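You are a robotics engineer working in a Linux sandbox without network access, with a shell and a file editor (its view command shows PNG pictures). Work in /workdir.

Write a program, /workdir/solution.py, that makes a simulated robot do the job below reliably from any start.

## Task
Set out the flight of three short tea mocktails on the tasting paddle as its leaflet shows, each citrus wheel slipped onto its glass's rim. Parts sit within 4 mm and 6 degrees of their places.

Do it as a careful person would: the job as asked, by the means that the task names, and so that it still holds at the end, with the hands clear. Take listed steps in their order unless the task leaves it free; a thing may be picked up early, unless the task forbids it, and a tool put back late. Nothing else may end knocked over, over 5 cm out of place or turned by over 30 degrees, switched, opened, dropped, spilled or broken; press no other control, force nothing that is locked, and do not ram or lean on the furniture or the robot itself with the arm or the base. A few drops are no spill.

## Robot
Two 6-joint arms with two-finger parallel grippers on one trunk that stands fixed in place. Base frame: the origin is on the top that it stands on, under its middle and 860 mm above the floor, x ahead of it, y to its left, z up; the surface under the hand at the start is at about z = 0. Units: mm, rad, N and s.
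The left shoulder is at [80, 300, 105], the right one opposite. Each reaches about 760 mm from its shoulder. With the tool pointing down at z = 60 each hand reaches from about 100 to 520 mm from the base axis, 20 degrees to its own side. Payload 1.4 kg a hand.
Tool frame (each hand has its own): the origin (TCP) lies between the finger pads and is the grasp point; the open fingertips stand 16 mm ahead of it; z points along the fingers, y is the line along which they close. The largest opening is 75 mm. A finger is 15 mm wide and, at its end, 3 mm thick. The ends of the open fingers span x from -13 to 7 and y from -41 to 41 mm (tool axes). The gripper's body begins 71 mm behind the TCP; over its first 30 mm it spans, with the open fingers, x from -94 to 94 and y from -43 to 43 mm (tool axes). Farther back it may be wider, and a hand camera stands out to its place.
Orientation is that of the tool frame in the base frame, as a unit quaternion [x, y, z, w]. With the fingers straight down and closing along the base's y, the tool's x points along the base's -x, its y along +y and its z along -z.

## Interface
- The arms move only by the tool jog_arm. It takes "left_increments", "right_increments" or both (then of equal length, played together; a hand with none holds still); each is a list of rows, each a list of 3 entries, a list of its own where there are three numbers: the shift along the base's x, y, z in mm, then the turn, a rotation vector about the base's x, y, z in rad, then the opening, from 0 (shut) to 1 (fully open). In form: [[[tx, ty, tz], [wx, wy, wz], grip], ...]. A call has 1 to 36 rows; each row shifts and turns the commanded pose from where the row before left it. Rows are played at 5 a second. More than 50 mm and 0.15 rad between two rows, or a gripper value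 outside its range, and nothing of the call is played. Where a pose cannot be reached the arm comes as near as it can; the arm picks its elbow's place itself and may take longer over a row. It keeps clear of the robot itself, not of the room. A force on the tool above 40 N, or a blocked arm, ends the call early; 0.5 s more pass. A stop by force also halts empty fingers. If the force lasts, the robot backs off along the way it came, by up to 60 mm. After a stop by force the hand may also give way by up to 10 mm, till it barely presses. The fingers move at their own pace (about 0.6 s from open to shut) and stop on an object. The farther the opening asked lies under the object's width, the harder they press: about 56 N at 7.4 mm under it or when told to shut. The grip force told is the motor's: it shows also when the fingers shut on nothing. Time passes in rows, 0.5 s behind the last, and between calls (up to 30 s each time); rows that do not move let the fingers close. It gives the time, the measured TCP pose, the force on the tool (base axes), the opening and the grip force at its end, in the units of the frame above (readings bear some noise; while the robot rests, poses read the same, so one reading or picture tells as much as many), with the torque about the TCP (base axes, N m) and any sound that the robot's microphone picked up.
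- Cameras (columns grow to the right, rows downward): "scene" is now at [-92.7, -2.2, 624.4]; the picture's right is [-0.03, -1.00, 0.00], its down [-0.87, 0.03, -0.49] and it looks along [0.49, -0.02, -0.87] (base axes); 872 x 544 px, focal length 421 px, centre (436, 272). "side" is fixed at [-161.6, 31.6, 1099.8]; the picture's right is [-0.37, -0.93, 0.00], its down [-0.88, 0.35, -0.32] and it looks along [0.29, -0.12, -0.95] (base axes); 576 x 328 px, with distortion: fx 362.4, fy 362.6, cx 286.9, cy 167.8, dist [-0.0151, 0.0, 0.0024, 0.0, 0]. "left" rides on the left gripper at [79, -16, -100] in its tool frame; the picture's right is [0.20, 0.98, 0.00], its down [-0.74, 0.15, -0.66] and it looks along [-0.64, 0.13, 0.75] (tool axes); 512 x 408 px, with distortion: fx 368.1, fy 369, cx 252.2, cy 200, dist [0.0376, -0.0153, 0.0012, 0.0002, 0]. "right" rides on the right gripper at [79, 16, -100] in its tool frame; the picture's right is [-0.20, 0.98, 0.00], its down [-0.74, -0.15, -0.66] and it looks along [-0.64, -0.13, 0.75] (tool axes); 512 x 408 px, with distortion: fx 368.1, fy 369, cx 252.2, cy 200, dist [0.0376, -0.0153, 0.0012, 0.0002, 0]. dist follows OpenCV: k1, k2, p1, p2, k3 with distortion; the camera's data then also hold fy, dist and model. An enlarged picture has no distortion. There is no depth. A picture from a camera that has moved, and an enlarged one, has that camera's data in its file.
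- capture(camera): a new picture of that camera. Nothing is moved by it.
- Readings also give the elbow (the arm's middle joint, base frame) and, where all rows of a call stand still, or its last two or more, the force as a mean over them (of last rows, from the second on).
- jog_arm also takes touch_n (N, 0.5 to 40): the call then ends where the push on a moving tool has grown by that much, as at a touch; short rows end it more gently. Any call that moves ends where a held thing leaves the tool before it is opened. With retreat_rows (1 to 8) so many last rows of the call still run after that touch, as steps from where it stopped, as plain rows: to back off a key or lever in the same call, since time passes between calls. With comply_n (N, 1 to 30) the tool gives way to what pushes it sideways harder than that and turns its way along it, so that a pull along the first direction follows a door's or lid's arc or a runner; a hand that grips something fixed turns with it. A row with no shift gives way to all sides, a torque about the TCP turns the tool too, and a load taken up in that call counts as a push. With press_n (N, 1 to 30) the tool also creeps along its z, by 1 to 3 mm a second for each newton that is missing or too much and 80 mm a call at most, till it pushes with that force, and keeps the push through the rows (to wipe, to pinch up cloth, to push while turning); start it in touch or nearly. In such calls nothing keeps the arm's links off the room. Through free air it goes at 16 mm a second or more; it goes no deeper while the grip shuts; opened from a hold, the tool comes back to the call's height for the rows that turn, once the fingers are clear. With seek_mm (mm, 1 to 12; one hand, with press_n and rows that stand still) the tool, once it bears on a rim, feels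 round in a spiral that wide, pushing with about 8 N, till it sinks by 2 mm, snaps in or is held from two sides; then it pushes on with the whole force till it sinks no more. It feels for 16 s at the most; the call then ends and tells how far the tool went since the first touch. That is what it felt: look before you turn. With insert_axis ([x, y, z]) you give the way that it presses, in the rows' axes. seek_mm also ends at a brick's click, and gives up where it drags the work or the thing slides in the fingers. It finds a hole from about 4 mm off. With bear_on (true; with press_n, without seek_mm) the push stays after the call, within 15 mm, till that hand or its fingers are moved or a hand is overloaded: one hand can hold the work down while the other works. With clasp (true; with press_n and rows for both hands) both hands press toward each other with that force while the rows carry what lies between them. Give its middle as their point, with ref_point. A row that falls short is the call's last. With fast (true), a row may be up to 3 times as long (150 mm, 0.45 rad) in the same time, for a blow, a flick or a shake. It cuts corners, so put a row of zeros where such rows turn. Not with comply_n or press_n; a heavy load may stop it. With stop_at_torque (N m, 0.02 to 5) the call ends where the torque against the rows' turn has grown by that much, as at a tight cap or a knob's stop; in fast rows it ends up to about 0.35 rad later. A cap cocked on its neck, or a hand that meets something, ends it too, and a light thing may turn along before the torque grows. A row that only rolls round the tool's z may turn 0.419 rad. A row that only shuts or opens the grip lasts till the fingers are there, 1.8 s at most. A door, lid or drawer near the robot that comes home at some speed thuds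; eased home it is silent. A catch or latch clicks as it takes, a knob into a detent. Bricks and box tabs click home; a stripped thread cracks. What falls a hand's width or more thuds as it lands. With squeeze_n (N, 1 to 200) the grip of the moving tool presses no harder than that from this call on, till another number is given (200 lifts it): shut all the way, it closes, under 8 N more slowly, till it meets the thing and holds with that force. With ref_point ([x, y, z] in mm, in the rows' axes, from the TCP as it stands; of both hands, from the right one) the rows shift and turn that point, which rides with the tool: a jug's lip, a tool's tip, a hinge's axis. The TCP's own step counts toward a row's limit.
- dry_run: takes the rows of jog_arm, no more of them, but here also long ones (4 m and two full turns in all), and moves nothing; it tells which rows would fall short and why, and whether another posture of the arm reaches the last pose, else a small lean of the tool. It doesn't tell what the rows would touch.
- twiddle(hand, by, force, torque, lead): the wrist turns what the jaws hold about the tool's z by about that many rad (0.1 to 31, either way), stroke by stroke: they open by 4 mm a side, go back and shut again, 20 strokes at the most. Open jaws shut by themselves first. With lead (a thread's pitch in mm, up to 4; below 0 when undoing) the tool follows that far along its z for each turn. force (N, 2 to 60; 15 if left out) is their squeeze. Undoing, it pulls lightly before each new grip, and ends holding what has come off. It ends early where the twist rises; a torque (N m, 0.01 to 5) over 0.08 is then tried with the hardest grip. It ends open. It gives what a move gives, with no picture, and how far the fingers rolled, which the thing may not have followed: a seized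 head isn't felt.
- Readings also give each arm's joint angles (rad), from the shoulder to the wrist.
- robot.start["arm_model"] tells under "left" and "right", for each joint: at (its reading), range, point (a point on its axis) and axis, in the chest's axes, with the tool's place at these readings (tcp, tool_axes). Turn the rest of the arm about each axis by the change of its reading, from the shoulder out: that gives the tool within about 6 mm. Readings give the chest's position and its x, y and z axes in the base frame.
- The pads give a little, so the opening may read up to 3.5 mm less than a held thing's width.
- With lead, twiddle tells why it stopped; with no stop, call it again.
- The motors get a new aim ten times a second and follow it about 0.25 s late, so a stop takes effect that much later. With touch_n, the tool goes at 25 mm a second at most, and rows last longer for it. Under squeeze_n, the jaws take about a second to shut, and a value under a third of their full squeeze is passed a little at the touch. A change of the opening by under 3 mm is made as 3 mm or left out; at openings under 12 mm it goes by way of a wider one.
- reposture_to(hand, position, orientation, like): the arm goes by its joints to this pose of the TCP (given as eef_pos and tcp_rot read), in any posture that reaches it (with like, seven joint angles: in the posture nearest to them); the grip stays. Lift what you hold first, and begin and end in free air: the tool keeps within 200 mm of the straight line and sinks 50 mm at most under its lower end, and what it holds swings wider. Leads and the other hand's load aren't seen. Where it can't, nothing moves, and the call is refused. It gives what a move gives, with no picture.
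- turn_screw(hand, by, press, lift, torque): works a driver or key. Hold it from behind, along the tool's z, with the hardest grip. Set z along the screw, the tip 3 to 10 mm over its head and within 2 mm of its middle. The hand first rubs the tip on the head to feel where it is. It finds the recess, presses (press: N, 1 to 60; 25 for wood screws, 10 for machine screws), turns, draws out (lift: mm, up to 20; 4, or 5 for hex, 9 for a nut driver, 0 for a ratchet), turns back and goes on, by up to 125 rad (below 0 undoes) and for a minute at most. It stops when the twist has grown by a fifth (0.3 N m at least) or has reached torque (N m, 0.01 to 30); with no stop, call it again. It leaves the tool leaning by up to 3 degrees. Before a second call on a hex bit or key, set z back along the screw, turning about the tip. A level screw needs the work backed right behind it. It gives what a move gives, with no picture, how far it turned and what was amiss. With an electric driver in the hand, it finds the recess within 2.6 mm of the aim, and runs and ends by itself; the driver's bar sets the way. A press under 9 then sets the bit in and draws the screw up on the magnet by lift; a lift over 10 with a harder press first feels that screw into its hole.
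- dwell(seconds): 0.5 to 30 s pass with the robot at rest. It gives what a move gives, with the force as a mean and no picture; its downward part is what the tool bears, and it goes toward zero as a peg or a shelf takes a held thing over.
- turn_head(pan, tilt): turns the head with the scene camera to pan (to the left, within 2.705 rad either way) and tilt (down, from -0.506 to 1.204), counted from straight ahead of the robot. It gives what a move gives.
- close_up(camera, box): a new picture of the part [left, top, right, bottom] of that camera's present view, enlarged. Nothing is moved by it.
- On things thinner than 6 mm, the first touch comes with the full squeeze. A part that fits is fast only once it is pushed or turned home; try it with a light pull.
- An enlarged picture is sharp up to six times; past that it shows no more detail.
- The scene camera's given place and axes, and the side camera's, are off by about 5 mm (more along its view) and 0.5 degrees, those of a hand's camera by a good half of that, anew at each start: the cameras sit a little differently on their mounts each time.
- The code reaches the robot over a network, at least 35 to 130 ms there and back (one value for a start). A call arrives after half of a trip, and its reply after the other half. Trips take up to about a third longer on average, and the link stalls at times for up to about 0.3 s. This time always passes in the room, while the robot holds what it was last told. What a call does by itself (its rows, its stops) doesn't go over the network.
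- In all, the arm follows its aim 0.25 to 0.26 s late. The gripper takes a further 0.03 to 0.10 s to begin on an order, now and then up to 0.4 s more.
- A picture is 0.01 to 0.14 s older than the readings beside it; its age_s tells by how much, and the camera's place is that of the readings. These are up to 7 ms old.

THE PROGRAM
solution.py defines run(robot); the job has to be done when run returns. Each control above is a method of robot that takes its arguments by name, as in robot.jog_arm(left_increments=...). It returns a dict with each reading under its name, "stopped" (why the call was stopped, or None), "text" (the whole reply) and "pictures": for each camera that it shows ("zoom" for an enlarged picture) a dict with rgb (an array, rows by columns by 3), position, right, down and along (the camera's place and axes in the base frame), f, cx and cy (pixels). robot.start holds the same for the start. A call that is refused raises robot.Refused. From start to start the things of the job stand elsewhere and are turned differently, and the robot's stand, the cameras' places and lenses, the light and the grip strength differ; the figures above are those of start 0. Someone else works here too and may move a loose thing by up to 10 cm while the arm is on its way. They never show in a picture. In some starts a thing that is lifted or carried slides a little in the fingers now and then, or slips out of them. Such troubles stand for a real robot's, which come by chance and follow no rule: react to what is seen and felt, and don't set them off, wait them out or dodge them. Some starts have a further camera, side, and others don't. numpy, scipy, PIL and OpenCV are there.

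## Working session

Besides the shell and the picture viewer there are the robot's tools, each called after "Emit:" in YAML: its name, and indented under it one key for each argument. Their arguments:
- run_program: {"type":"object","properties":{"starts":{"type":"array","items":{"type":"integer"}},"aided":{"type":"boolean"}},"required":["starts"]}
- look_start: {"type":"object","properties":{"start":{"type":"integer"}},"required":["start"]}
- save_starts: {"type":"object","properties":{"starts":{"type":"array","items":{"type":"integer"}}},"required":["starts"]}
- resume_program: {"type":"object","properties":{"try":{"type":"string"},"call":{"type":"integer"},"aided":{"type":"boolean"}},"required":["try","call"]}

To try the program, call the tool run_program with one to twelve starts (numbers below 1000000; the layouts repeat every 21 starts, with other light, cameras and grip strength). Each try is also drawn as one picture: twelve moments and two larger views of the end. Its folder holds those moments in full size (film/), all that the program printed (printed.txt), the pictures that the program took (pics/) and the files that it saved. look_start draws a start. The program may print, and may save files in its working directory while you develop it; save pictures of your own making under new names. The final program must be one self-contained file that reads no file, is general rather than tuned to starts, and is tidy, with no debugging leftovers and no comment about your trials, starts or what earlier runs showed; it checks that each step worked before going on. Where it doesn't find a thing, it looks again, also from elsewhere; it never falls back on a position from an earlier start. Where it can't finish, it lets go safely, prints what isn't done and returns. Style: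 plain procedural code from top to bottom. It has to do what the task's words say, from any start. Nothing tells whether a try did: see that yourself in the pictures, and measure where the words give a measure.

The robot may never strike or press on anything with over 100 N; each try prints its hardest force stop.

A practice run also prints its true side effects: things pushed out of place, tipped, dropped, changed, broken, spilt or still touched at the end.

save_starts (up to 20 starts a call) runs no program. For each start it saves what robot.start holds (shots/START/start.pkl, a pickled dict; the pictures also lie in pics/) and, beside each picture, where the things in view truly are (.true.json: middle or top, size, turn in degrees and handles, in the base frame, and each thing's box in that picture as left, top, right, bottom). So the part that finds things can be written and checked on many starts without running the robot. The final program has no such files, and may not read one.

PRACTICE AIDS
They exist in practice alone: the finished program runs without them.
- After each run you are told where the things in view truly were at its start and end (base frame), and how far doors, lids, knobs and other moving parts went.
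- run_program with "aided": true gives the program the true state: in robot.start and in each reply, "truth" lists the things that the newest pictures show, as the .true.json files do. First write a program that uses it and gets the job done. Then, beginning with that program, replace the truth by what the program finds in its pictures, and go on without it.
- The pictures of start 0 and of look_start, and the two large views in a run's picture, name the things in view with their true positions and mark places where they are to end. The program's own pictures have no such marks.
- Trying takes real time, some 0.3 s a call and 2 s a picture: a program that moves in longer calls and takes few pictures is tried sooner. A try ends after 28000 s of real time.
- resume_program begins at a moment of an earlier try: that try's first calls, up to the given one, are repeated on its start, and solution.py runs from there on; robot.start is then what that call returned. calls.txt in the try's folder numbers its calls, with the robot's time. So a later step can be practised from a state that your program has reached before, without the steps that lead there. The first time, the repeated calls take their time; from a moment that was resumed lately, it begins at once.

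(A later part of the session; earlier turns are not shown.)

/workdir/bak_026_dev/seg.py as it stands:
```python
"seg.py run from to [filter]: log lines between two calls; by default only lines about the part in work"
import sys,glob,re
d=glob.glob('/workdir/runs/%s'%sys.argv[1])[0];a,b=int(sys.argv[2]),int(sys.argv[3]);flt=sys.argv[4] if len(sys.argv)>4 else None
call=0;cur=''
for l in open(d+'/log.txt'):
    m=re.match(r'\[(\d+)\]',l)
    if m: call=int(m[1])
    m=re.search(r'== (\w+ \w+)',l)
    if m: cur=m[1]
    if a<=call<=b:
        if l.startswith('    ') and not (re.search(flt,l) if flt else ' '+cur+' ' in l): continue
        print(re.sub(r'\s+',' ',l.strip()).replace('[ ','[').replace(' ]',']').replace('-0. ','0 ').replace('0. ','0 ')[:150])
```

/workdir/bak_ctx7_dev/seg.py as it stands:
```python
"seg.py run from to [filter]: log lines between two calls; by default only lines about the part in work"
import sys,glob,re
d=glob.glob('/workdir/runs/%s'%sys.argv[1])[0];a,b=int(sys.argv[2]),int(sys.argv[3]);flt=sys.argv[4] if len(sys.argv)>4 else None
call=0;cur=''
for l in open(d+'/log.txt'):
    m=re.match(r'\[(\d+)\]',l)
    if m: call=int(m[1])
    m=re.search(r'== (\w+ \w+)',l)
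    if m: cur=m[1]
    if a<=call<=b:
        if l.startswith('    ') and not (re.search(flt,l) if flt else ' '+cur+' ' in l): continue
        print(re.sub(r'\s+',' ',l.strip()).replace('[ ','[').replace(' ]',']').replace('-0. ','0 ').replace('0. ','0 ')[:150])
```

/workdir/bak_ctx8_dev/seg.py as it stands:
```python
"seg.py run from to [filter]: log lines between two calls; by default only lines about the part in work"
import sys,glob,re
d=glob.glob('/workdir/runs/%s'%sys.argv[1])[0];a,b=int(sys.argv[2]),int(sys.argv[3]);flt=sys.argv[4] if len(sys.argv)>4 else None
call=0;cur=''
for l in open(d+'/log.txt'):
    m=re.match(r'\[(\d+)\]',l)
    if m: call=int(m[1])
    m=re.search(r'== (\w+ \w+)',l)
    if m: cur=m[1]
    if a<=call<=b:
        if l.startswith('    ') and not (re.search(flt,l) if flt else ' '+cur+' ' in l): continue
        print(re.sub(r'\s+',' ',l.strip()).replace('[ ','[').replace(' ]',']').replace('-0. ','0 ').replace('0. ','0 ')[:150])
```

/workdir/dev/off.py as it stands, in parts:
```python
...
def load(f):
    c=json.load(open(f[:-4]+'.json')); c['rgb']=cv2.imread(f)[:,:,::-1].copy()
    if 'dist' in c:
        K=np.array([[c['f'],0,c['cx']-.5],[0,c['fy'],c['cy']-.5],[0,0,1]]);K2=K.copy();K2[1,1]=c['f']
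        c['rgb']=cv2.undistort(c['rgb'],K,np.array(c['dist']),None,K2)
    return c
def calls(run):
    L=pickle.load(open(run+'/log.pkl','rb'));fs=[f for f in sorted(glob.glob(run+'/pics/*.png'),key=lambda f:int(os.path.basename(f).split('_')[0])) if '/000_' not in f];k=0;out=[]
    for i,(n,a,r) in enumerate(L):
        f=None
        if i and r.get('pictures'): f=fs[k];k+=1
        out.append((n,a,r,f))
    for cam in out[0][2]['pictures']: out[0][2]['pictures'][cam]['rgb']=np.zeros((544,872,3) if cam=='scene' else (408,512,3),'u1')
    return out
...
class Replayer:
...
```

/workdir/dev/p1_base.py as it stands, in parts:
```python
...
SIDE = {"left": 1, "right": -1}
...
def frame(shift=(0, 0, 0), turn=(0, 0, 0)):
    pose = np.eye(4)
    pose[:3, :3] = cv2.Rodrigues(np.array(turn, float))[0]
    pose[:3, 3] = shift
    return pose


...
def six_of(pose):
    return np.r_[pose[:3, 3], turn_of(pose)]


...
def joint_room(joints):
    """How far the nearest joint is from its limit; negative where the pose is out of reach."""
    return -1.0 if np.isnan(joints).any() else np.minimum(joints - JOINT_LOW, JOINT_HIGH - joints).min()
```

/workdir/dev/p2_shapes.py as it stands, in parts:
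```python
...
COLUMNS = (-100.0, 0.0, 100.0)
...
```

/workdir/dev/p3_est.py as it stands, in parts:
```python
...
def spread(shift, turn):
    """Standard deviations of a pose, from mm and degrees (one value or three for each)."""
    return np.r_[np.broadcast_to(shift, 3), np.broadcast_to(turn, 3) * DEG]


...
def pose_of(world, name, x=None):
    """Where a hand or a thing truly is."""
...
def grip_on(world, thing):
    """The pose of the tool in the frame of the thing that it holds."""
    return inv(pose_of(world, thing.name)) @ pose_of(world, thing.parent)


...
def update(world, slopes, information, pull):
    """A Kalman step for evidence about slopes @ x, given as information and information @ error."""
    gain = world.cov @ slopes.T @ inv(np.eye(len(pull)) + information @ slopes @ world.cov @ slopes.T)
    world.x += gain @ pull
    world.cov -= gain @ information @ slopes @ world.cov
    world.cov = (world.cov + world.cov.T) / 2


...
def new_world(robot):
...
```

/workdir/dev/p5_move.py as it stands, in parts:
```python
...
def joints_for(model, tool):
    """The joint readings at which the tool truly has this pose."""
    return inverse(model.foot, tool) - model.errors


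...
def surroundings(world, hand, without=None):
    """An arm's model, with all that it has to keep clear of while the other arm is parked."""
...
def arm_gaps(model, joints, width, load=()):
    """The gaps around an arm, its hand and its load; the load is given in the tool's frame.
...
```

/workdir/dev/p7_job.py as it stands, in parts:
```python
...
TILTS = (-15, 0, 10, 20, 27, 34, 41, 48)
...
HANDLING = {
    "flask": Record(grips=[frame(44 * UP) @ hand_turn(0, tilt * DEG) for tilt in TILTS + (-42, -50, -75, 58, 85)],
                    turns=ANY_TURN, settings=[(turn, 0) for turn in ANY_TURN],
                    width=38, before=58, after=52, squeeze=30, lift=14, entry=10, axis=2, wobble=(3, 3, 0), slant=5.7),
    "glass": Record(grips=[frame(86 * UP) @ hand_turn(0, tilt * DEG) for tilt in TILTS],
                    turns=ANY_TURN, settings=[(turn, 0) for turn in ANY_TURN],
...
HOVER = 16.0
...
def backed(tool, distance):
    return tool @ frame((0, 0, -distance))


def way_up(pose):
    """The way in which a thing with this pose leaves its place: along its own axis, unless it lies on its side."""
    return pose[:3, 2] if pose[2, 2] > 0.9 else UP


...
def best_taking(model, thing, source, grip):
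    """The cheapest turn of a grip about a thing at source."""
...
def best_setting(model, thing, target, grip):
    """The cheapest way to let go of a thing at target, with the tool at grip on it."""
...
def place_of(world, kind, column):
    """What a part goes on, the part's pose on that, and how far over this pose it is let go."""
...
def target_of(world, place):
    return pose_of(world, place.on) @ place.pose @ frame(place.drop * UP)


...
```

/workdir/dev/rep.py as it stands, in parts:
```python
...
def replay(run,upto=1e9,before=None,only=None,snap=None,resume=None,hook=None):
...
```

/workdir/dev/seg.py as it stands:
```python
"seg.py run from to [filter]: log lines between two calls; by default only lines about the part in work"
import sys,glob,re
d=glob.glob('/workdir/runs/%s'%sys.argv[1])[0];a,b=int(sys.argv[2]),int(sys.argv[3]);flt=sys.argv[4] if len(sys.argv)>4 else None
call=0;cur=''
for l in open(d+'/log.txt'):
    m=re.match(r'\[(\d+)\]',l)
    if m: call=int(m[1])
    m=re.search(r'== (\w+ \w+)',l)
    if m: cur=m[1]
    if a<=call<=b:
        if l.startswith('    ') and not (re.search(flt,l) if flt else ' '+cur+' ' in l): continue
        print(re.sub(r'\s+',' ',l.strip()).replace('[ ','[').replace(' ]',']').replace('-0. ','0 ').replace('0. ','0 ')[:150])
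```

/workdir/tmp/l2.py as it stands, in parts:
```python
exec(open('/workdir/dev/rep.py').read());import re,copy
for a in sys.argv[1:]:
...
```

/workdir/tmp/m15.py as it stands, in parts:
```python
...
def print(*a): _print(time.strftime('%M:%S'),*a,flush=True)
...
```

```bash
cd /workdir; cat dev/rep.py; cat dev/dbg.py | head -80
```

```text
"replay(run) : generator over the estimator events of a run, with the present program parts"
exec(open('/workdir/dev/off.py').read())
MID={'paddle':(30,0,9),'flask':(0,0,48.5),'glass':(0,0,45),'card':(0,0,20)}
_fo=fit_outline;_last=[]
def fit_outline(*a):
    _last.append(_fo(*a));return _last[-1]
def replay(run,upto=1e9,before=None,only=None,snap=None,resume=None,hook=None):
    "yields one record for each observe or verdict event"
    run=glob.glob('/workdir/runs/%s'%run)[0];C=calls(run);E=pickle.load(open(run+'/events.pkl','rb'));w=new_world(Replayer(C[0][2]));cache={};w.C=C
    def picture(camera,call):
        if call not in cache:
            for k in list(cache)[:-3]: del cache[k]
            sh=dict(C[call][2]['pictures']['zoom']);sh['rgb']=cv2.imread(C[call][3])[:,:,::-1].copy();cache[call]=prepared(camera,sh);cache[call].call=call
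        return cache[call]
    first=0
    if resume:
        first,st=pickle.load(open(resume,'rb'));w.x,w.cov,w.blocks,w.arms,w.cameras=st[:5]
        for n,d in st[5].items(): th=w.things[n];th.__dict__.update(d);th.stand=th.shape.stand*d['stand']
    for index,(name,call,a) in enumerate(E):
        if index<first: continue
        if call>upto: return
        if snap and call>=snap[0]:
            pickle.dump((index,(w.x,w.cov,w.blocks,w.arms,w.cameras,{n:{k:(bool(v) if k=='stand' else v) for k,v in t.__dict__.items() if k!='shape'} for n,t in w.things.items()})),open(snap[1],'wb'));return
        if hook:
            a=hook(w,name,call,a)
            if a is False: continue
        if name=='note_readings':
            if call: note_readings(w,C[call][2])
        elif name=='loosen': loosen(w,*a)
        elif name=='update': update(w,*a)
        elif name=='put':
            n,kd,stand,par,pose,dev=a;th=w.things[n];th.stand=th.shape.stand*stand;put(w,th,par,pose,dev)
        elif name=='observe_fingers': observe_fingers(w,picture(*a))
        else:
            pics=[picture(*p) for p in a[0]] if name=='verdict' else [picture(a[0],a[1])]
            w.cameras['scene'].mount=a[3];th=w.things[a[2]]
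            for t in w.things.values(): t.lost=t.name in a[4]
            if only and not only(th,call): continue
            if before: before(w,pics,th)
            _last.clear();ok=verdict(w,pics,th) if name=='verdict' else observe(w,pics[0],th);P=pose_of(w,th.name);c=carried(P,MID.get(th.kind,(0,0,0)))
            TT=C[pics[-1].call][2].get('truth') or []
            T=[t for t in TT if kind_of(t['name'])==th.kind];t=min(T,key=lambda t:norm(c-t['centre'])) if T else None
            pad=[t for t in TT if 'paddle' in t['name']]
            gauge=carried(pose_of(w,'paddle'),MID['paddle'])-pad[0]['centre'] if pad and not w.things['paddle'].lost else 0
            yield Record(w=w,call=call,pics=pics,thing=th,ok=ok,fits=list(_last),pose=P,truth=t,err=c-t['centre']-gauge if t else None,event=name)
def rectified(pic,rel,half=36,low=-22,high=112,s=4):
    "picture on the plane through the thing's axis, facing the eye"
    eye=inv(rel)[:3,3];u=unit(np.cross(UP,eye));U,Z=np.meshgrid(np.arange(-half,half,1/s)+.5/s,np.arange(high,low,-1/s)-.5/s)
    M=lambda p:project(pic,carried(rel,p))
    im=cv2.remap(pic.rgb,(M(U[...,None]*u+Z[...,None]*UP)-.5).astype('f4'),None,cv2.INTER_CUBIC)
    n=unit(eye*(1,1,0))
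    def to(p):
        q=eye+(p-eye)*((eye@n)/((eye-p)@n))[:,None];return np.c_[(q@u+half)*s,(high-q[:,2])*s]
    return im,to
def facing(pic,rel,mid=(0,0,45),hw=36,hh=62,s=4):
    "picture on the plane across the line of sight"
    eye=inv(rel)[:3,3];mid=np.array(mid,float);n=unit(eye-mid);u=unit(np.cross(UP,n));v=np.cross(n,u)
    U,V=np.meshgrid(np.arange(-hw,hw,1/s)+.5/s,np.arange(hh,-hh,-1/s)-.5/s)
    im=cv2.remap(pic.rgb,(project(pic,carried(rel,mid+U[...,None]*u+V[...,None]*v))-.5).astype('f4'),None,cv2.INTER_CUBIC)
    def to(p):
        q=eye+(p-eye)*(((eye-mid)@n)/((eye-p)@n))[:,None]-mid;return np.c_[(q@u+hw)*s,(hh-q@v)*s]
    return im,to
def dots(im,px,col=(0,255,0),r=12):
    for u in px-.5: cv2.circle(im,(int(u[0]*16),int(u[1]*16)),r,col,-1,16,4)
    return im

# ---- dev hooks
np.set_printoptions(suppress=True,linewidth=220,precision=1)
_MID={'paddle':(30,0,9),'flask':(0,0,48.5),'glass':(0,0,45),'card':(0,0,20)};TIME_LIMIT=2600
_FITS=[];_last=[None];_O={n:globals()[n] for n in 'fit_outline observe glide travel shut take_picture take set_down sits_right find open_to jog survey calibrate'.split()}
def _truth(world,thing,T):
    c=carried(pose_of(world,thing.name),_MID.get(thing.kind,(0,0,0)))
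    T=[t for t in T or [] if t['name'].split()[-1]==thing.kind and (thing.kind not in('flask','wheel','card') or t['name'].startswith(thing.colour))]
    if not T: return ''
    t=min(T,key=lambda t:norm(c-t['centre']));return 'err %s tilt %s/%.1f'%(c-t['centre'],t['tilt'],lean_of(pose_of(world,thing.name))/DEG)
def fit_outline(*a):
    _last[0]=_O['fit_outline'](*a);return _last[0]
def take_picture(*a):
    p=_O['take_picture'](*a);p.call=len(_LG.L)-1;p.truth=_LG.L[-1][2].get('truth');return p
_V=Record(n=0,x=None,sup=[]);_O['verdict']=verdict
def observe(world,picture,thing):
    r0=inv(camera_pose(world,picture.camera))@pose_of(world,thing.name);sup=_O['observe'](world,picture,thing);f=_last[0];ok=None if np.isnan(sup) else bool(sup>=thing.shape.least_support)
    _V.sup.append(sup)
    if len(_V.sup)<=_V.n:
        _V.x=world.x.copy()
        if f is not None:
            _FITS.append((picture.call,thing.name,ok,project(picture,carried(r0@nudge(f.change),f.edge[:,:3])).astype('f4')))
            print('   ',picture.camera[0],thing.name,{True:'',False:'NO',None:'NO?'}[ok],'%.2f/%d'%(f.support,f.count),f.change/spread(1,1),_truth(world,thing,picture.truth))
    return sup
def verdict(world,pictures,thing):
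    _V.n=len(pictures);_V.sup=[];r=_O['verdict'](world,pictures,thing)
    if not np.array_equal(world.x,_V.x): print('    WIDE',thing.name,r,' '.join('%.2f'%v for v in _V.sup),(world.x-_V.x)[world.blocks[thing.name]]/spread(1,1),_truth(world,thing,pictures[-1].truth))
    return r
def glide(world,*a,**k):
    n=len(_LG.L);r=_O['glide'](world,*a,**k);print('  glide %.1f %.1f in %d'%(*r,len(_LG.L)-n));return r
def travel(world,hand,goal):
    _O['travel'](world,hand,goal);print('  travel',hand,pose_of(world,hand)[:3,3],'miss',pose_of(world,hand)[:3,3]-tool_at(arm_model(world,hand),goal)[:3,3])
def shut(world,hand,squeeze):
    _O['shut'](world,hand,squeeze);print('  shut',world.arms[hand].width,_LG.L[-1][2][hand+'_grasp_force'])
def open_to(world,hand,width):
    for t in held_by(world,hand):
        if getattr(t,'aim',None): print('  release',t.name,six_of(inv(target_of(world,t.aim))@pose_of(world,t.name))/spread(1,1),'grip',carried(grip_on(world,t),FINGERTIP))
    _O['open_to'](world,hand,width)
def take(world,thing,plan):
    print('==',thing.name,thing.column,plan.hand,round(plan.cost,1),'tilt',round(np.arccos(-(plan.turn @ plan.grip)[2, 2]) / DEG),'t',_LG.L[-1][2].get('t'));_O['take'](world,thing,plan)
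def set_down(world,thing,place):
    thing.aim=place;_O['set_down'](world,thing,place)
def sits_right(world,thing,place,*a):
    r=_O["sits_right"](world,thing,place,*a);off=inv(pose_of(world,place.on)@place.pose)@pose_of(world,thing.name)
    if off[0,0]<0: off=off@HALF_TURNS[1]
    print('  sits',thing.name,r,six_of(off)/spread(1,1));return r
def find(world,pictures,thing):
    _O['find'](world,pictures,thing);print('  find',thing.name,'LOST' if thing.lost else pose_of(world,thing.name)[:2,3])
def survey(world):
    print('  survey',[t.name for t in lost_things(world)][:4]);return _O['survey'](world)
def jog(world,*a,**k):
    _O['jog'](world,*a,**k);r=_LG.L[-1][2]
    if r.get('t',0)>TIME_LIMIT: raise RuntimeError('dev time limit')
    for key in r:
        if 'sound' in key or 'heard' in key: print('  SOUND',key,r[key])
# event log for offline replay of the estimator
_EV=[];_DEPTH=[0]
def _event(name,pack):
    f=globals()[name]
    def g(world,*a,**k):
        if not _DEPTH[0]: _EV.append((name,len(_LG.L)-1,pack(world,*a,**k)))
        _DEPTH[0]+=1
        try: return f(world,*a,**k)
        finally: _DEPTH[0]-=1
    globals()[name]=g
_gone=lambda w:[t.name for t in lost_things(w)]
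_event('note_readings',lambda w,r:None)
_event('put',lambda w,t,par,pose,dev:(t.name,t.kind,bool(t.stand),par,pose.copy(),np.array(dev)))
_event('loosen',lambda w,n,dev,about=np.eye(4):(n,np.array(dev),about.copy()))
_event('update',lambda w,*a:a)
_event('observe',lambda w,p,t:(p.camera,p.call,t.name,w.cameras['scene'].mount,_gone(w)))
_event('verdict',lambda w,ps,t:([(p.camera,p.call) for p in ps],None,t.name,w.cameras['scene'].mount,_gone(w)))
_event('observe_fingers',lambda w,p:(p.camera,p.call))
```

```bash
cd /workdir; export OMP_NUM_THREADS=1 OPENBLAS_NUM_THREADS=1; cat dev/off.py | head -30; cat > tmp/r46.py <<'E'
exec(open('/workdir/dev/rep.py').read())
import sys
c=int(sys.argv[2])
for r in replay(sys.argv[1],snap=(c,'/workdir/tmp/snap_%s_%d.pkl'%(sys.argv[1],c))): pass
E
(time python3 tmp/r46.py 027_start46 763) 2>&1 | tail -4 & (time python3 tmp/r46.py 027_start46 793) 2>&1 | tail -4; wait
```

```text
"offline helpers: exec the program parts into this namespace"
import glob,json,pickle,os,sys,time
for _f in sorted(glob.glob('/workdir/dev/p[0-9]_*.py')): exec(compile(open(_f).read(),_f,'exec'))
np.set_printoptions(suppress=True,linewidth=220,precision=2)
def load(f):
    c=json.load(open(f[:-4]+'.json')); c['rgb']=cv2.imread(f)[:,:,::-1].copy()
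    if 'dist' in c:
        K=np.array([[c['f'],0,c['cx']-.5],[0,c['fy'],c['cy']-.5],[0,0,1]]);K2=K.copy();K2[1,1]=c['f']
        c['rgb']=cv2.undistort(c['rgb'],K,np.array(c['dist']),None,K2)
    return c
def calls(run):
    L=pickle.load(open(run+'/log.pkl','rb'));fs=[f for f in sorted(glob.glob(run+'/pics/*.png'),key=lambda f:int(os.path.basename(f).split('_')[0])) if '/000_' not in f];k=0;out=[]
    for i,(n,a,r) in enumerate(L):
        f=None
        if i and r.get('pictures'): f=fs[k];k+=1
        out.append((n,a,r,f))
    for cam in out[0][2]['pictures']: out[0][2]['pictures'][cam]['rgb']=np.zeros((544,872,3) if cam=='scene' else (408,512,3),'u1')
    return out
def kind_of(name): return name.split()[-1]
def true_pose(t):
    k=kind_of(t['name']);T=frame(t['centre'],t['yaw']*DEG*UP)
    return T@frame({'paddle':(-30,0,-9),'flask':(0,0,-48.5),'glass':(0,0,-45),'card':(0,0,-20),'wheel':(0,0,-0.3)}.get(k,(0,0,0)))
def overlay(pic,edge,rel,im=None,col=(0,255,0),s=1):
    im=cv2.resize(pic.rgb,None,fx=s,fy=s,interpolation=cv2.INTER_CUBIC) if im is None else im
    for u in project(pic,carried(rel,edge[:,:3]))*s-.5: cv2.circle(im,(int(u[0]*16),int(u[1]*16)),13,col,-1,16,4)
    return im
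def save(f,im): cv2.imwrite(f,np.ascontiguousarray(im[:,:,::-1]))
def tile(ims,cols,w=None):
    if w: ims=[cv2.resize(i,(w,i.shape[0]*w//i.shape[1]),interpolation=cv2.INTER_AREA) for i in ims]
    h=max(i.shape[0] for i in ims);W=max(i.shape[1] for i in ims);ims=[cv2.copyMakeBorder(i,0,h-i.shape[0],0,W-i.shape[1],0) for i in ims]

real	1m19.365s
user	1m15.941s
sys	0m1.130s

real	1m19.916s
user	1m16.990s
sys	0m1.223s
```

View /workdir/runs/027_start46/film/11_2301s.png

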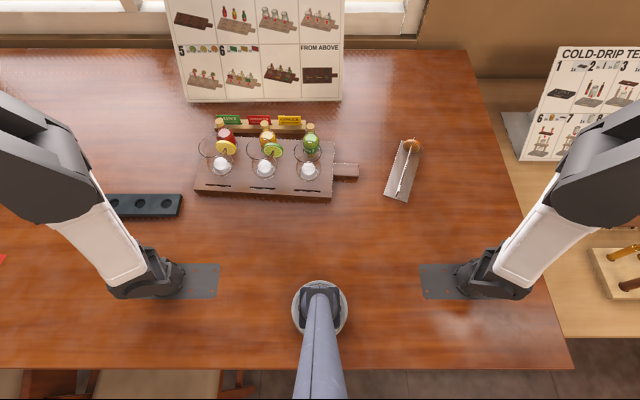

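```bash
cd /workdir; python3 dev/seg.py 027_start46 1161 1200 'wheel' | head -40;  python3 dev/seg.py 027_start46 1276 1290 'wheel' | head -40; python3 dev/seg.py 027_start46 941 965 'wheel'
```

```text
[1161] == orange wheel 0 right 14.9 tilt 15 t 1376.8
[1163] travel right [365. -223.5 146.6] miss [-2.3 -2.8 1.6]
s lemon wheel 0.39/154 [0 0 0 0 0 -0.] err [-1.1 1.1 0.5] tilt 0/0.0
s lime wheel 0.34/153 [0 0 0 0 0 -0.] err [-1.7 1.7 0.5] tilt 0/0.0
r orange wheel 0.30/153 [0.6 0.3 0 0.1 0 -5.] err [-0.6 3.9 0.5] tilt 0/0.0
s orange wheel 0.38/155 [-0.7 -0.3 0 0 0 -0.1] err [-0.5 3.1 0.5] tilt 0/0.0
[1166] travel right [382. -219.6 71.4] miss [0 -0.4 -1.3]
r orange wheel 0.34/61 [-2.3 -0.4 0.2 -0.1 0.4 -0.3] err [-0.6 3. 0.5] tilt 0/0.0
[1174] glide -0.1 0.5 in 7
r orange wheel 0.29/158 [1. 1. -0.5 0.1 0 -0.1] err [-0.5 3. 0.5] tilt 0/0.0
[1180] glide -0.1 0.4 in 5
[1181] shut 38.0 8.1
[1182] Trying again: the orange wheel was not gripped.
[1191] glide -1.1 0.5 in 9
[1191] survey ['orange wheel']
[1192] travel right [-83.5 -506.9 224.6] miss [1.7 1.7 0.9]
s lemon wheel 0.29/154 [0 0 0 0 0 0.] err [-1.1 1.1 0.5] tilt 0/0.0
s lemon wheel 0.28/154 [0 0 0 0 0 -0.] err [-1.1 1.1 0.5] tilt 0/0.0
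s lime wheel 0.31/154 [0 0 0 0 0 0.] err [-1.7 1.7 0.5] tilt 0/0.0
s lime wheel 0.33/154 [0 0 0 0 0 0.] err [-1.7 1.7 0.5] tilt 0/0.0
s orange wheel 0.33/19 [0.4 -3.2 0 0 0 -1.7] err [-106.8 42.3 0.5] tilt 0/0.0
[1197] find orange wheel [267.2 -176.7]
[1199] == orange wheel 0 left 10.6 tilt 27 t 1435.8
[1276] sits orange wheel True [0.7 0.1 0.6 0.1 2.1 -0.8]
[1276] == lemon wheel 1 right 7.2 tilt 0 t None
[1277] travel left [-88.2 507.2 220.9] miss [-1.3 2.4 0.5]
[1279] travel right [252. -184.5 147.1] miss [0.8 -2.9 2.1]
r lime wheel 0.37/152 [-0.1 0.4 -0.4 0.1 0 0.1] err [-1.7 2.7 0.5] tilt 0/0.0
r lemon wheel NO 0.05/159 [-4.3 -5.6 -0.1 0 0 0.7] err [-45.2 -373.9 -70.5] tilt 13/0.0
s lemon wheel NO 0.04/163 [8. 4.3 0 0 0 0.1] err [-45.2 -373.9 -70.5] tilt 13/0.0
[1281] Trying again: the lemon wheel is not where it was.
[1281] survey ['lemon wheel']
[1282] travel right [-85.2 -506.3 221.5] miss [0 2.2 -2.2]
s lime wheel 0.32/154 [0 0 0 0 0 0.] err [-1.7 2.7 0.5] tilt 0/0.0
s lime wheel 0.30/154 [0 0 0 0 0 -0.] err [-1.7 2.7 0.5] tilt 0/0.0
s lemon wheel 0.36/37 [-0.4 -7.2 0 0 0 -1.8] err [9. -395.6 -70.5] tilt 13/0.0
[1287] find lemon wheel [322. -198.6]
[1289] == lemon wheel 1 right 9.4 tilt 0 t 1551.5
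[941] == orange wheel 0 right 13.9 tilt 15 t 1117.9
[943] travel right [369.7 -228.3 145.8] miss [1.4 -3.5 0.8]
s lemon wheel 0.29/154 [0 0 0 0 0 -0.1] err [-1.3 1.8 0.5] tilt 0/0.0
s lime wheel 0.27/154 [0 0 0 0 0 -0.] err [-0.8 2.4 0.5] tilt 0/0.0
r orange wheel 0.33/153 [1.1 0 -0.2 0 0 -2.7] err [-1. 3.6 0.5] tilt 0/0.0
s orange wheel 0.37/158 [-0.7 -0.5 0 0 0 0.2] err [-0.8 2.7 0.5] tilt 0/0.0
[946] travel right [382.8 -223.2 72.2] miss [-0.8 0 -0.2]
r orange wheel 0.41/61 [-1.6 0.6 -0.2 0.2 0.3 -0.3] err [-0.9 2.7 0.5] tilt 0/0.0
[955] glide -0.8 0.4 in 8
r orange wheel 0.40/151 [0 0.3 -1.3 0.1 0.1 -0.3] err [-0.9 2.7 0.5] tilt 0/0.0
[962] glide -0.9 0.7 in 6
[963] shut 37.6 7.9
[964] Trying again: the orange wheel was not gripped.
```

```bash
cd /workdir; cat dev/p4_see.py
```

```text
# ---------------------------------------------------------------- pictures

def project(lens, points):
    """Pixel places of points in a camera's frame; the first pixel's middle is (0.5, 0.5)."""
    return lens.centre + lens.f * points[..., :2] / np.maximum(points[..., 2:], 1.0)


def prepared(camera, shot):
    """A picture with its map of edges: their strength by direction, as cosine and sine of twice the angle."""
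    shade = np.log(cv2.GaussianBlur(shot["rgb"].astype(np.float32), (0, 0), 0.9) + 12)
    dx, dy = cv2.Scharr(shade, -1, 1, 0) / 32, cv2.Scharr(shade, -1, 0, 1) / 32
    tensor = cv2.GaussianBlur(np.dstack([(dx * dx - dy * dy).sum(2), 2 * (dx * dy).sum(2)]), (0, 0), 0.7)
    energy = norm(tensor, axis=2, keepdims=True)
    grain = max(6 * float(np.percentile(energy, 35)), 1e-4)
    return Record(camera=camera, rgb=shot["rgb"], shade=shade, f=shot["f"], centre=np.array([shot["cx"], shot["cy"]]),
                  size=np.array(shade.shape[1::-1]), tensor=tensor / grain, edges={0: tensor / (energy + grain)})


def edge_map(picture, blur):
    """The map of edges, spread out by about so many pixels."""
    level = max(0, round(np.log2(max(blur, 0.1)) + 0.5))
    if level not in picture.edges:
        sigma = 2 ** (level - 0.5)
        picture.edges[level] = cv2.GaussianBlur(picture.edges[0], (0, 0), sigma) * np.float32(np.hypot(1, sigma / 2.5))
    return picture.edges[level]


def sample(image, pixels):
    return cv2.remap(image, (pixels - 0.5).astype(np.float32), None, cv2.INTER_LINEAR)


def take_picture(world, camera, points=None):
    """An enlarged picture that just holds these points, or the camera's whole view."""
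    lens = world.cameras[camera]
    middle, half = lens.size / 2, lens.size / 2
    if points is not None:
        pixels = np.clip(project(lens, carried(inv(camera_pose(world, camera)), points)), 0, lens.size)
        share = np.clip((np.ptp(pixels, axis=0) / lens.size).max() * 1.1, 1 / 5.5, 1)
        half = lens.size * share / 2
        middle = np.clip((pixels.min(0) + pixels.max(0)) / 2, half, lens.size - half)
    reply = world.robot.close_up(camera=camera, box=[int(v) for v in np.r_[middle - half, middle + half]])
    return prepared(camera, reply["pictures"]["zoom"])


# ---------------------------------------------------------------- fitting outlines

def drawn(picture, edge, relative):
    """An outline in a picture: pixels, normals, and how each pixel moves along its normal with the pose."""
    points = carried(relative, edge[:, :3])
    pixels = project(picture, points)
    along = unit(project(picture, points + 0.1 * edge[:, 3:] @ relative[:3, :3].T) - pixels)
    normals = np.c_[along[:, 1], -along[:, 0]]
    depth = np.maximum(points[:, 2:], 1.0)
    push = (picture.f / depth * np.c_[normals, -(normals * points[:, :2]).sum(1, keepdims=True) / depth]) @ relative[:3, :3]
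    return pixels, normals, np.c_[push, np.cross(edge[:, :3], push)]


def doubled(normals):
    return np.c_[normals[:, 0] ** 2 - normals[:, 1] ** 2, 2 * normals[:, 0] * normals[:, 1]].astype(np.float32)


def moved_pixels(picture, points, relative, guesses):
    """Pixels of the points for each of many small changes of the pose."""
    moves = np.stack([np.tile(axis, (len(points), 1)) for axis in np.eye(3)] + [np.cross(axis, points) for axis in np.eye(3)])
    moves = (moves @ relative[:3, :3].T).reshape(6, -1).astype(np.float32)
    moved = (guesses.astype(np.float32) @ moves).reshape(len(guesses), -1, 3) + carried(relative, points).astype(np.float32)
    return project(picture, moved)


def edge_scores(picture, edge, relative, guesses, blur):
    found = sample(edge_map(picture, blur), moved_pixels(picture, edge[:, :3], relative, guesses))
    return found.reshape(len(guesses), -1) @ doubled(drawn(picture, edge, relative)[1]).ravel() / len(edge)


def search_near(world, picture, edge, relative, cov):
    """The change of pose, within its uncertainty, under which the outline lies best on edges."""
    edge = edge[::len(edge) // 200 + 1]
    slopes = drawn(picture, edge, relative)[2]
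    stiffness = slopes.T @ slopes / len(edge)
    reach = np.sqrt(np.trace(stiffness @ cov))
    precision = inv(cov)
    guesses = world.random.multivariate_normal(np.zeros(6), 1.5 * cov, 4000, method="cholesky")
    while True:
        reach /= 2
        scores = edge_scores(picture, edge, relative, guesses, reach / 2)
        scores -= 0.004 * ((guesses @ precision) * guesses).sum(1)
        best = guesses[np.argsort(-scores)[:40]]
        if reach < 0.7:
            return best[0]
        jitter = inv(4 * precision + stiffness * 3 / reach ** 2)
        guesses = np.vstack([best, np.repeat(best, 40, 0)
                             + world.random.multivariate_normal(np.zeros(6), jitter, 1600, method="cholesky")])


def nearest_edges(picture, pixels, normals, reach):
    """For each pixel, the distance along its normal to the best edge nearby, and that edge's strength."""
    steps = np.linspace(-2 * reach, 2 * reach, 25)
    tensor = sample(picture.tensor, pixels[:, None] + steps[:, None] * normals[:, None])
    profile = np.sqrt(np.maximum((tensor * doubled(normals)[:, None]).sum(2), 0))
    peaks = (profile[:, 1:-1] >= profile[:, :-2]) & (profile[:, 1:-1] > profile[:, 2:])
    strength = peaks * profile[:, 1:-1] ** 2 / (profile[:, 1:-1] ** 2 + 2)
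    chosen = (strength * np.exp(-0.5 * (steps[1:-1] / reach) ** 2)).argmax(1)
    before, at, after = [profile[np.arange(len(pixels)), chosen + k] for k in range(3)]
    between = np.clip(0.5 * (before - after) / (before - 2 * at + after - 1e-6), -0.5, 0.5)
    return steps[chosen + 1] + between * (steps[1] - steps[0]), strength[np.arange(len(pixels)), chosen]


def fit_outline(world, picture, outline_for, slack, relative, cov):
    """Fits an outline, starting from its pose in the camera's frame and that pose's uncertainty.

    Gives the change of pose, the evidence for the Kalman step, and the share of the outline that
    lies on edges; or None where too little of it is in view.
    """
    cov = cov + np.diag(spread(0.05, 0.01) ** 2)
    edge = outline_for(relative)
    if len(edge) < 12:
        return None
    change = search_near(world, picture, edge, relative, cov)
    edge = outline_for(relative @ nudge(change))
    if len(edge) < 12:
        return None
    noise = np.hypot(0.7, slack * picture.f / carried(relative, edge[:, :3])[:, 2].mean())
    for reach in noise * np.array([2.0, 1.6, 1.3, 1.2]):
        pixels, normals, slopes = drawn(picture, edge, relative @ nudge(change))
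        offsets, strength = nearest_edges(picture, pixels, normals, reach)
        offsets = offsets + slopes @ change
        for _ in range(3):
            weights = strength / (1 + ((offsets - slopes @ change) / noise) ** 2) ** 2
            scaled = weights / noise ** 2 / np.hypot(1, weights.sum() / 25)
            information, pull = slopes.T @ (slopes * scaled[:, None]), slopes.T @ (scaled * offsets)
            change = np.linalg.solve(information + inv(cov), pull)
    return Record(change=change, information=information, pull=pull, support=weights.mean(), count=len(edge), edge=edge)


def covers(world, camera, thing):
    """The bodies that may hide a thing from a camera."""
    bodies = [body for hand in SIDE for body in robot_bodies(world, hand, hand != camera)]
    for other in known_things(world):
        if other is not thing and (other.kind, thing.kind) != ("glass", "ball"):
            pose = pose_of(world, other.name) @ frame(-3 * UP * (other.kind == "paddle"))
            bodies += [(pose, body) for body in other.shape.solids[:2 - (other.kind == "glass")]]
    return bodies


def visible_outline(world, picture, thing):
    """A function that gives the part of a thing's outline that is in view and not covered."""
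    camera = camera_pose(world, picture.camera)
    bodies = covers(world, picture.camera, thing) + [(pose_of(world, thing.name), body) for body in thing.stand]
    squash = WHEEL_SQUASH if thing.kind == "wheel" and thing.parent in SIDE else 1.0

    def outline_for(relative):
        edge = thing.shape.outline(inv(relative)[:3, 3]) * (squash, 1, 1, 1, 1, 1)
        points = carried(relative, edge[:, :3])
        pixels = project(picture, points)
        seen = (points[:, 2] > 20) & (pixels > 4).all(1) & (pixels < picture.size - 4).all(1)
        return edge[seen & ~hidden(carried(camera, points), camera[:3, 3], bodies)]
    return outline_for


def as_seen(world, camera, name):
    """The pose of a hand or a thing in a camera's frame, and how that changes with the estimate."""
    return sensitivity(world, lambda x: inv(camera_pose(world, camera, x)) @ pose_of(world, name, x))


def allow_slip(world, thing, shift=(1.2, 0.3, 1.2), turn=(0.6, 2.5, 0.8)):
    """Allows for a held thing having slid by about so much, along and about the tool's axes."""
    loosen(world, thing.name, spread(shift, turn if thing.kind != "ball" else 0), grip_on(world, thing))


def observe(world, picture, thing):
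    """Fits a thing to a picture and, where the fit is good, takes it into the estimate.

    Gives the share of its outline that lies on edges; not a number where too little is in view to tell.
    """
    relative, slopes = as_seen(world, picture.camera, thing.name)
    fit = fit_outline(world, picture, visible_outline(world, picture, thing), thing.shape.slack,
                      relative, slopes @ world.cov @ slopes.T)
    if fit and fit.support >= thing.shape.least_support:
        update(world, slopes, fit.information, fit.pull)
    elif not fit or fit.count < 0.4 * len(thing.shape.outline(inv(relative)[:3, 3])):
        return np.nan
    return fit.support


def observe_fingers(world, picture):
    """Finds how a hand's camera sits on its mount, from the open fingers in its picture."""
    relative, slopes = as_seen(world, picture.camera, picture.camera)
    fit = fit_outline(world, picture, lambda pose: fingers_outline(inv(pose)[:3, 3]), 0.15,
                      relative, slopes @ world.cov @ slopes.T)
    if fit.support < 0.45:
        return False
    update(world, slopes, fit.information, fit.pull)
    return True


def verdict(world, pictures, thing):
    """True where any picture shows a thing in its place, else False where any should, else None.

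    A thing in the fingers or on its place is also sought farther around, which counts where it fits clearly better.
    """
    x, cov = world.x.copy(), world.cov.copy()
    supports = np.array([observe(world, picture, thing) for picture in pictures])
    for order in (1, -1)[:len(pictures)] if thing.parent else ():
        kept, world.x, world.cov = (world.x, world.cov), x.copy(), cov.copy()
        if thing.parent in SIDE:
            allow_slip(world, thing, (5, 0.5, 5), (1.5, 9, 2))
        else:
            loosen(world, thing.name, spread((3.5, 3.5, 2), (5, 5, 5 * (len(thing.shape.turns) > 1))))
        again = np.array([observe(world, picture, thing) for picture in pictures[::order]])[::order]
        if np.nansum(again) > np.nansum(supports) + 0.1 + 0.05 * len(pictures):
            supports = again
        else:
            world.x, world.cov = kept
    return None if np.isnan(supports).all() else bool(np.nanmax(supports) >= thing.shape.least_support)


def look(world, cameras, things, margin):
    """Takes pictures around the last of some things, and gives the verdict on each."""
    pictures = [take_picture(world, camera, extent(world, things[-1], margin)) for camera in cameras]
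    return [verdict(world, pictures, thing) for thing in things]


def extent(world, thing, margin):
    """Points that span a thing and a margin around it."""
    points = carried(pose_of(world, thing.name), np.vstack([body.skin for body in thing.shape.solids]))
    low, high = points.min(0) - (margin, margin, 0), points.max(0) + (margin, margin, margin / 3)
    return np.array([(x, y, z) for x in (low[0], high[0]) for y in (low[1], high[1]) for z in (low[2], high[2])])
```

```bash
cd /workdir; export OMP_NUM_THREADS=1 OPENBLAS_NUM_THREADS=1; cat > tmp/r46b.py <<'E'
exec(open('/workdir/dev/rep.py').read())
def restore(run,c):
    C=calls(glob.glob('/workdir/runs/'+run)[0]);w=new_world(Replayer(C[0][2]))
    first,st=pickle.load(open('/workdir/tmp/snap_%s_%d.pkl'%(run,c),'rb'));w.x,w.cov,w.blocks,w.arms,w.cameras=st[:5]
    for n,d in st[5].items(): th=w.things[n];th.__dict__.update(d);th.stand=th.shape.stand*d['stand']
    for th in w.things.values():
        if th.kind=='glass' and th.parent: w.done['glass',int(np.argmin(abs(np.array(COLUMNS)-(inv(pose_of(w,'paddle'))@pose_of(w,th.name))[0,3])))]=th.name
    return w
if __name__=='__main__':
  for c in (763,793):
    w=restore('027_start46',c);th=w.things['orange wheel'];how=HANDLING['wheel']
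    print(c,th.parent,'paddle',six_of(pose_of(w,'paddle'))/spread(1,1),'wheel',six_of(pose_of(w,th.name))/spread(1,1))
    tgt=target_of(w,place_of(w,'wheel',0));print('target',tgt[:3,3])
    for hand in SIDE:
        model=surroundings(w,hand,th)
        for gi,grip in enumerate(how.grips if th.parent is None else [grip_on(w,th)]):
            if th.parent and hand!=th.parent: continue
            t=best_taking(model,th,pose_of(w,th.name),grip).cost if not th.parent else 0
            s=best_setting(model,th,tgt,grip).cost
            if s<np.inf or th.parent: print(hand,'lean',(0,-13,13,-26,26)[gi//6],'tilt',TILTS[gi%6],'take %.1f set %.1f'%(t,s))
            if th.parent:
                for setting,extra in how.settings:
                    tool=tgt@setting@grip;load=[(inv(grip),b) for b in th.shape.solids]
                    st=[(tool,how.after,()),(backed(tool,15),how.after,()),(backed(tool,30),how.after,()),(frame((how.entry+HOVER)*way_up(tgt))@tool,how.width,load)]
                    print([('%.3f'%joint_room(joints_for(model,t)),'%.1f'%arm_gaps(model,joints_for(model,t),wd,l).min() if joint_room(joints_for(model,t))>0 else '') for t,wd,l in st], joints_for(model,st[-1][0]))
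E
python3 tmp/r46b.py; sed -n 1,117p dev/p1_base.py | grep -n -A12 "LIMITS\|def joint_room" | head -50
```

```text
763 None paddle [325.5  124.63  -0.     0.    -0.01 -93.7 ] wheel [ 375.68 -219.32   27.5     0.      0.     74.81]
target [312.11 197.73 102.95]
left lean 0 tilt 0 take inf set 6.0
left lean 0 tilt 10 take inf set 5.1
left lean 0 tilt 20 take inf set 5.4
left lean 0 tilt 27 take inf set 6.3
left lean 0 tilt 34 take inf set 7.3
left lean -13 tilt 0 take inf set 4.4
left lean -13 tilt 10 take inf set 3.7
left lean -13 tilt 20 take inf set 4.1
left lean -13 tilt 27 take inf set 4.7
left lean -13 tilt 34 take inf set 5.8
left lean 13 tilt 10 take inf set 10.9
left lean 13 tilt 20 take inf set 11.6
left lean 13 tilt 27 take inf set 12.2
left lean 13 tilt 34 take inf set 12.3
left lean -26 tilt 0 take inf set 5.6
left lean -26 tilt 10 take inf set 4.6
left lean -26 tilt 20 take inf set 5.0
left lean -26 tilt 27 take inf set 5.9
left lean -26 tilt 34 take inf set 7.8
left lean 26 tilt 27 take inf set 25.5
left lean 26 tilt 34 take inf set 25.2
right lean 0 tilt -15 take 1.2 set 12.1
right lean 0 tilt 34 take 2.5 set 11.7
right lean -13 tilt -15 take inf set 13.3
right lean -13 tilt 0 take 2.6 set 12.6
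right lean 13 tilt 10 take 3.5 set 11.2
right lean 13 tilt 20 take inf set 12.0
right lean 13 tilt 27 take inf set 12.6
right lean 13 tilt 34 take inf set 12.6
right lean -26 tilt -15 take inf set 24.9
right lean -26 tilt 0 take inf set 25.3
right lean 26 tilt 0 take inf set 24.4
right lean 26 tilt 27 take inf set 25.7
right lean 26 tilt 34 take inf set 25.5
793 right paddle [325.45 124.67  -0.     0.    -0.01 -93.69] wheel [ 376.01 -220.04   58.09   -1.25   -0.67 -110.84]
target [312.06 197.78 102.95]
right lean 0 tilt -15 take 0.0 set inf
[('-1.000', ''), ('-1.000', ''), ('-1.000', ''), ('-1.000', '')] [ 0.93   nan   nan   nan -0.39  0.93]
[('-1.000', ''), ('-1.000', ''), ('-1.000', ''), ('-1.000', '')] [ 0.94   nan   nan   nan -0.35  0.94]
[('-1.000', ''), ('-1.000', ''), ('-1.000', ''), ('-1.000', '')] [ 0.92   nan   nan   nan -0.42  0.93]
[('-0.026', ''), ('-0.079', ''), ('-0.153', ''), ('-0.295', '')] [ 1.22  0.98  0.39  1.48  0.15 -1.89]
[('-1.000', ''), ('-1.000', ''), ('-1.000', ''), ('-1.000', '')] [ 1.23   nan   nan   nan  0.17 -1.89]
[('0.150', '5.8'), ('0.123', '6.5'), ('0.088', '8.5'), ('-0.001', '')] [ 1.22  0.83  0.68  1.28  0.14 -1.89]
113:def joint_room(joints):
114-    """How far the nearest joint is from its limit; negative where the pose is out of reach."""
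115-    return -1.0 if np.isnan(joints).any() else np.minimum(joints - JOINT_LOW, JOINT_HIGH - joints).min()
116-
117-
```

```bash
cd /workdir; for r in runs/026_* runs/027_*; do echo -n "$r: "; awk '/== .* wheel/{w=1} /== .* (card|flask|glass|ball)/{w=0} /shut/{if(w) printf "%s/%s ", $(NF-1), $NF}' $r/log.txt; echo; done; cat dev/p2_shapes.py | grep -n -i -B1 -A14 "def wheel_outline\|\"wheel\"" | head -70
```

```text
runs/026_start23: 39.9/4.9 39.9/4.8 39.9/5.1 
runs/026_start33: 39.9/5.3 39.8/4.9 39.8/5.4 
runs/026_start34: 39.0/8.4 39.8/5.4 39.8/5.4 
runs/026_start35: 39.8/4.4 39.8/4.0 39.8/5.2 
runs/026_start36: 39.8/5.2 39.8/4.4 39.8/5.4 
runs/026_start38: 39.8/4.9 39.8/4.9 39.8/5.2 
runs/026_start39: 39.9/4.6 39.9/5.3 39.9/4.6 
runs/026_start40: 38.9/9.3 39.9/4.4 39.6/4.8 
runs/027_start42: 39.9/5.1 39.9/5.2 39.1/9.0 39.9/5.1 
runs/027_start43: 39.8/5.2 39.0/8.5 39.8/4.7 39.8/5.6 
runs/027_start44: 39.9/5.3 39.9/5.0 39.9/5.2 39.9/4.3 
runs/027_start45: 40.0/5.1 38.9/7.1 40.0/5.0 39.7/4.1 
runs/027_start46: 39.9/5.8 39.9/5.4 37.6/7.9 38.4/6.6 38.4/7.2 38.0/8.1 39.5/4.4 39.9/5.0 
runs/027_start47: 39.9/4.9 39.9/5.0 39.9/4.8 39.1/8.5 
runs/027_start48: 39.0/8.4 40.0/4.4 39.8/4.3 39.8/4.5 
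runs/027_start49: 39.8/5.4 39.8/4.8 39.8/4.9 39.8/4.7 
runs/027_start50: 
runs/027_start51: 39.6/4.7 39.6/5.3 39.6/5.0 39.6/5.4 
136-
137:def wheel_outline(eye):
138-    """The wheel's faces look along y, and its slit opens downward."""
139-    face, open_view = 3.0 * np.sign(eye[1]), abs(unit(eye)[1]) > 0.25
140-    near, far, *pith = [circle(radius, y, 40)[:, [0, 2, 1, 3, 5, 4]]
141-                        for radius, y in ((21, face), (21, -face), (19, face), (16.8, face))]
142-    far = far[((eye - far[:, :3]) * far[:, :3])[:, [0, 2]].sum(1) > 0]
143-    rind = flanks([(21, -3), (21, 3)], eye[[0, 2, 1]], 1.7)[:, [0, 2, 1, 3, 5, 4]]
144-    rims = np.vstack([near, far, rind] + pith * int(open_view))
145-    slit = [line((2.4 * side, face, 3), (2.4 * side, face, -16), 2) for side in (-1, 1)]
146-    spokes = [line(*[(r * np.sin(a), face, r * np.cos(a)) for r in (7, 16)]) for a in np.arange(-144, 145, 36) * DEG]
147-    return np.vstack([rims[(rims[:, 2] > 0) | (abs(rims[:, 0]) > 4.5)]] + (slit + spokes) * int(open_view))
148-
149-
150-def card_outline(eye):
151-    """The card's printed face looks along -y; its origin is the middle of its lower edge."""
--
204-                   solids=[drum([(6, -14), (13, -8), (15, 0), (13, 8), (6, 14)])], stand=[]),
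205:    "wheel": Record(outline=wheel_outline, slack=0.2, least_score=0.38, least_support=0.25, height=27.5,
206-                    turns=np.arange(0, 180, 10) * DEG,
207-                    patch=np.array([(20 * np.sin(a), 0, 20 * np.cos(a)) for a in np.linspace(-1.2, 1.2, 9)]),
208-                    solids=[drum([(21, -3), (21, 3)], frame(turn=(90 * DEG, 0, 0)))],
209-                    stand=[box((-1.5, 1.5), (-29, 29), (-27.5, 2)), box((-28, 28), (-29, 29), (-27.5, -23.5))]),
210-    "card": Record(outline=card_outline, slack=0.2, least_score=0.48, least_support=0.22, height=6.0,
211-                   turns=np.arange(-180, 0, 10) * DEG,
212-                   patch=np.array([(x, 0, z) for x in (-24, -12, 0, 12, 24) for z in (17, 38)]),
213-                   solids=[box((-28, 28), (-1, 1), (0, 40))], stand=[box((-40, 40), (-16, 16), (-6, 11))]),
214-}
215-# The things on the table, the most telling ones first, each with its colour.
216-THINGS = [("paddle", None), ("tray", "black"), ("flask", "red"), ("flask", "yellow"), ("flask", "green"),
217-          *[("glass", None)] * 3, ("card", "red"), ("card", "yellow"), ("card", "green"),
218:          ("wheel", "lemon"), ("wheel", "lime"), ("wheel", "orange"), *[("ball", "white")] * 3]
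219-
220-
```

```bash
cd /workdir; sed -n 60,117p dev/p1_base.py; python3 - <<'E'
import pickle,glob
L=pickle.load(open('/workdir/runs/027_start46/log.pkl','rb'))
m=L[0][2]['arm_model']['right']
for k,v in m.items(): print(k, v if not isinstance(v,list) else [ (j['range'] if isinstance(j,dict) else j) for j in v])
E
```

```text
def yaw_of(pose):
    return np.arctan2(pose[1, 0], pose[0, 0])


def hand_turn(heading, tilt):
    """Fingers down, leaning forward by tilt, with the hand's camera looking along heading."""
    return frame(turn=heading * UP) @ frame(turn=(0, np.pi - tilt, 0))


# ---------------------------------------------------------------- the arms

# Joints: swing, shoulder, elbow, wrist pitch, wrist yaw, roll.
LINKS = np.array([264.0, 252.3, 73.7])
ELBOW_BEND = 0.2401
SHOULDER = np.array([20.0, 0.0, 105.0])
WRIST_TO_TCP = np.array([44.3, 0.0, 166.6])
JOINT_LOW = np.array([-2.5, -1.53, 0.68, -1.535, -1.53, -2.06])
JOINT_HIGH = np.array([2.5, 2.05, 3.05, 1.535, 1.53, 2.06])
FEET = {hand: frame((60, 300 * side, 0)) for hand, side in SIDE.items()}


def arm_points(foot, joints):
    """The shoulder, the elbow and the two joints of the wrist, of an arm whose foot has this pose."""
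    pitch = np.cumsum(joints[1:4]) - [0, ELBOW_BEND, 0]
    steps = LINKS[:, None] * np.array([np.sin(pitch), np.zeros(3), np.cos(pitch)]).T
    return carried(foot @ frame(turn=joints[0] * UP), np.cumsum(np.vstack([SHOULDER, steps]), 0))


def forward(foot, joints):
    pose = (foot @ frame(turn=joints[0] * UP) @ frame(turn=(0, joints[1:4].sum(), 0))
            @ frame(turn=(joints[4], 0, 0)) @ frame(turn=joints[5] * UP))
    pose[:3, 3] = arm_points(foot, joints)[3] + pose[:3, :3] @ WRIST_TO_TCP
    return pose


def inverse(foot, tool):
    """The joint angles for a pose of the tool; not numbers where the arm is too short."""
    tool = inv(foot) @ tool
    wrist = carried(tool, -WRIST_TO_TCP)
    swing = np.arctan2(wrist[1], wrist[0])
    rest = frame(turn=-swing * UP) @ tool
    pitch = np.arctan2(rest[0, 2], rest[2, 2]) % (2 * np.pi)
    out = np.hypot(wrist[0], wrist[1]) - SHOULDER[0] - LINKS[2] * np.sin(pitch)
    rise = wrist[2] - SHOULDER[2] - LINKS[2] * np.cos(pitch)
    cosine = (out ** 2 + rise ** 2 - LINKS[0] ** 2 - LINKS[1] ** 2) / (2 * LINKS[0] * LINKS[1])
    bend = np.arccos(cosine) if abs(cosine) < 0.998 else np.nan
    shoulder = np.arctan2(out, rise) - np.arctan2(LINKS[1] * np.sin(bend), LINKS[0] + LINKS[1] * np.cos(bend))
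    elbow = bend + ELBOW_BEND
    return np.array([swing, shoulder, elbow, pitch - shoulder - elbow,
                     -np.arcsin(np.clip(rest[1, 2], -1, 1)), np.arctan2(rest[1, 0], rest[1, 1])])


def joint_room(joints):
    """How far the nearest joint is from its limit; negative where the pose is out of reach."""
    return -1.0 if np.isnan(joints).any() else np.minimum(joints - JOINT_LOW, JOINT_HIGH - joints).min()


at [0.00401, 0.43267, 0.0, 1.27269, 1.42838, 1.5619, 0.01152]
range [[-2.58309, 3.01942], [-1.53589, 2.05949], [0.0, 0.0], [0.03491, 3.05433], [-1.53589, 1.53589], [0.03491, 3.10669], [-2.05949, 2.05949]]
point [[60.0, -300.0, -40.9], [80.0, -299.9, 0.0], [80.0, -299.9, 0.0], [190.7, -299.5, 239.7], [441.5, -298.5, 266.3], [481.6, -298.3, 192.6], [442.4, -298.2, 157.0]]
axis [[0.0, 0.0, 1.0], [-0.0039, 1.0, 0.0], [0.0, 0.0, 0.0], [-0.0039, 1.0, 0.0], [-0.0039, 1.0, 0.0], [-1.0, -0.0039, -0.0077], [0.0077, 0.0089, -0.9999]]
slides [False, False, False, False, False, False, False]
tcp [399.4, -296.7, 25.6]
tool_axes [[-0.9999, 0.0076, -0.0076], [0.0075, 0.9999, 0.0089], [0.0077, 0.0089, -0.9999]]
```

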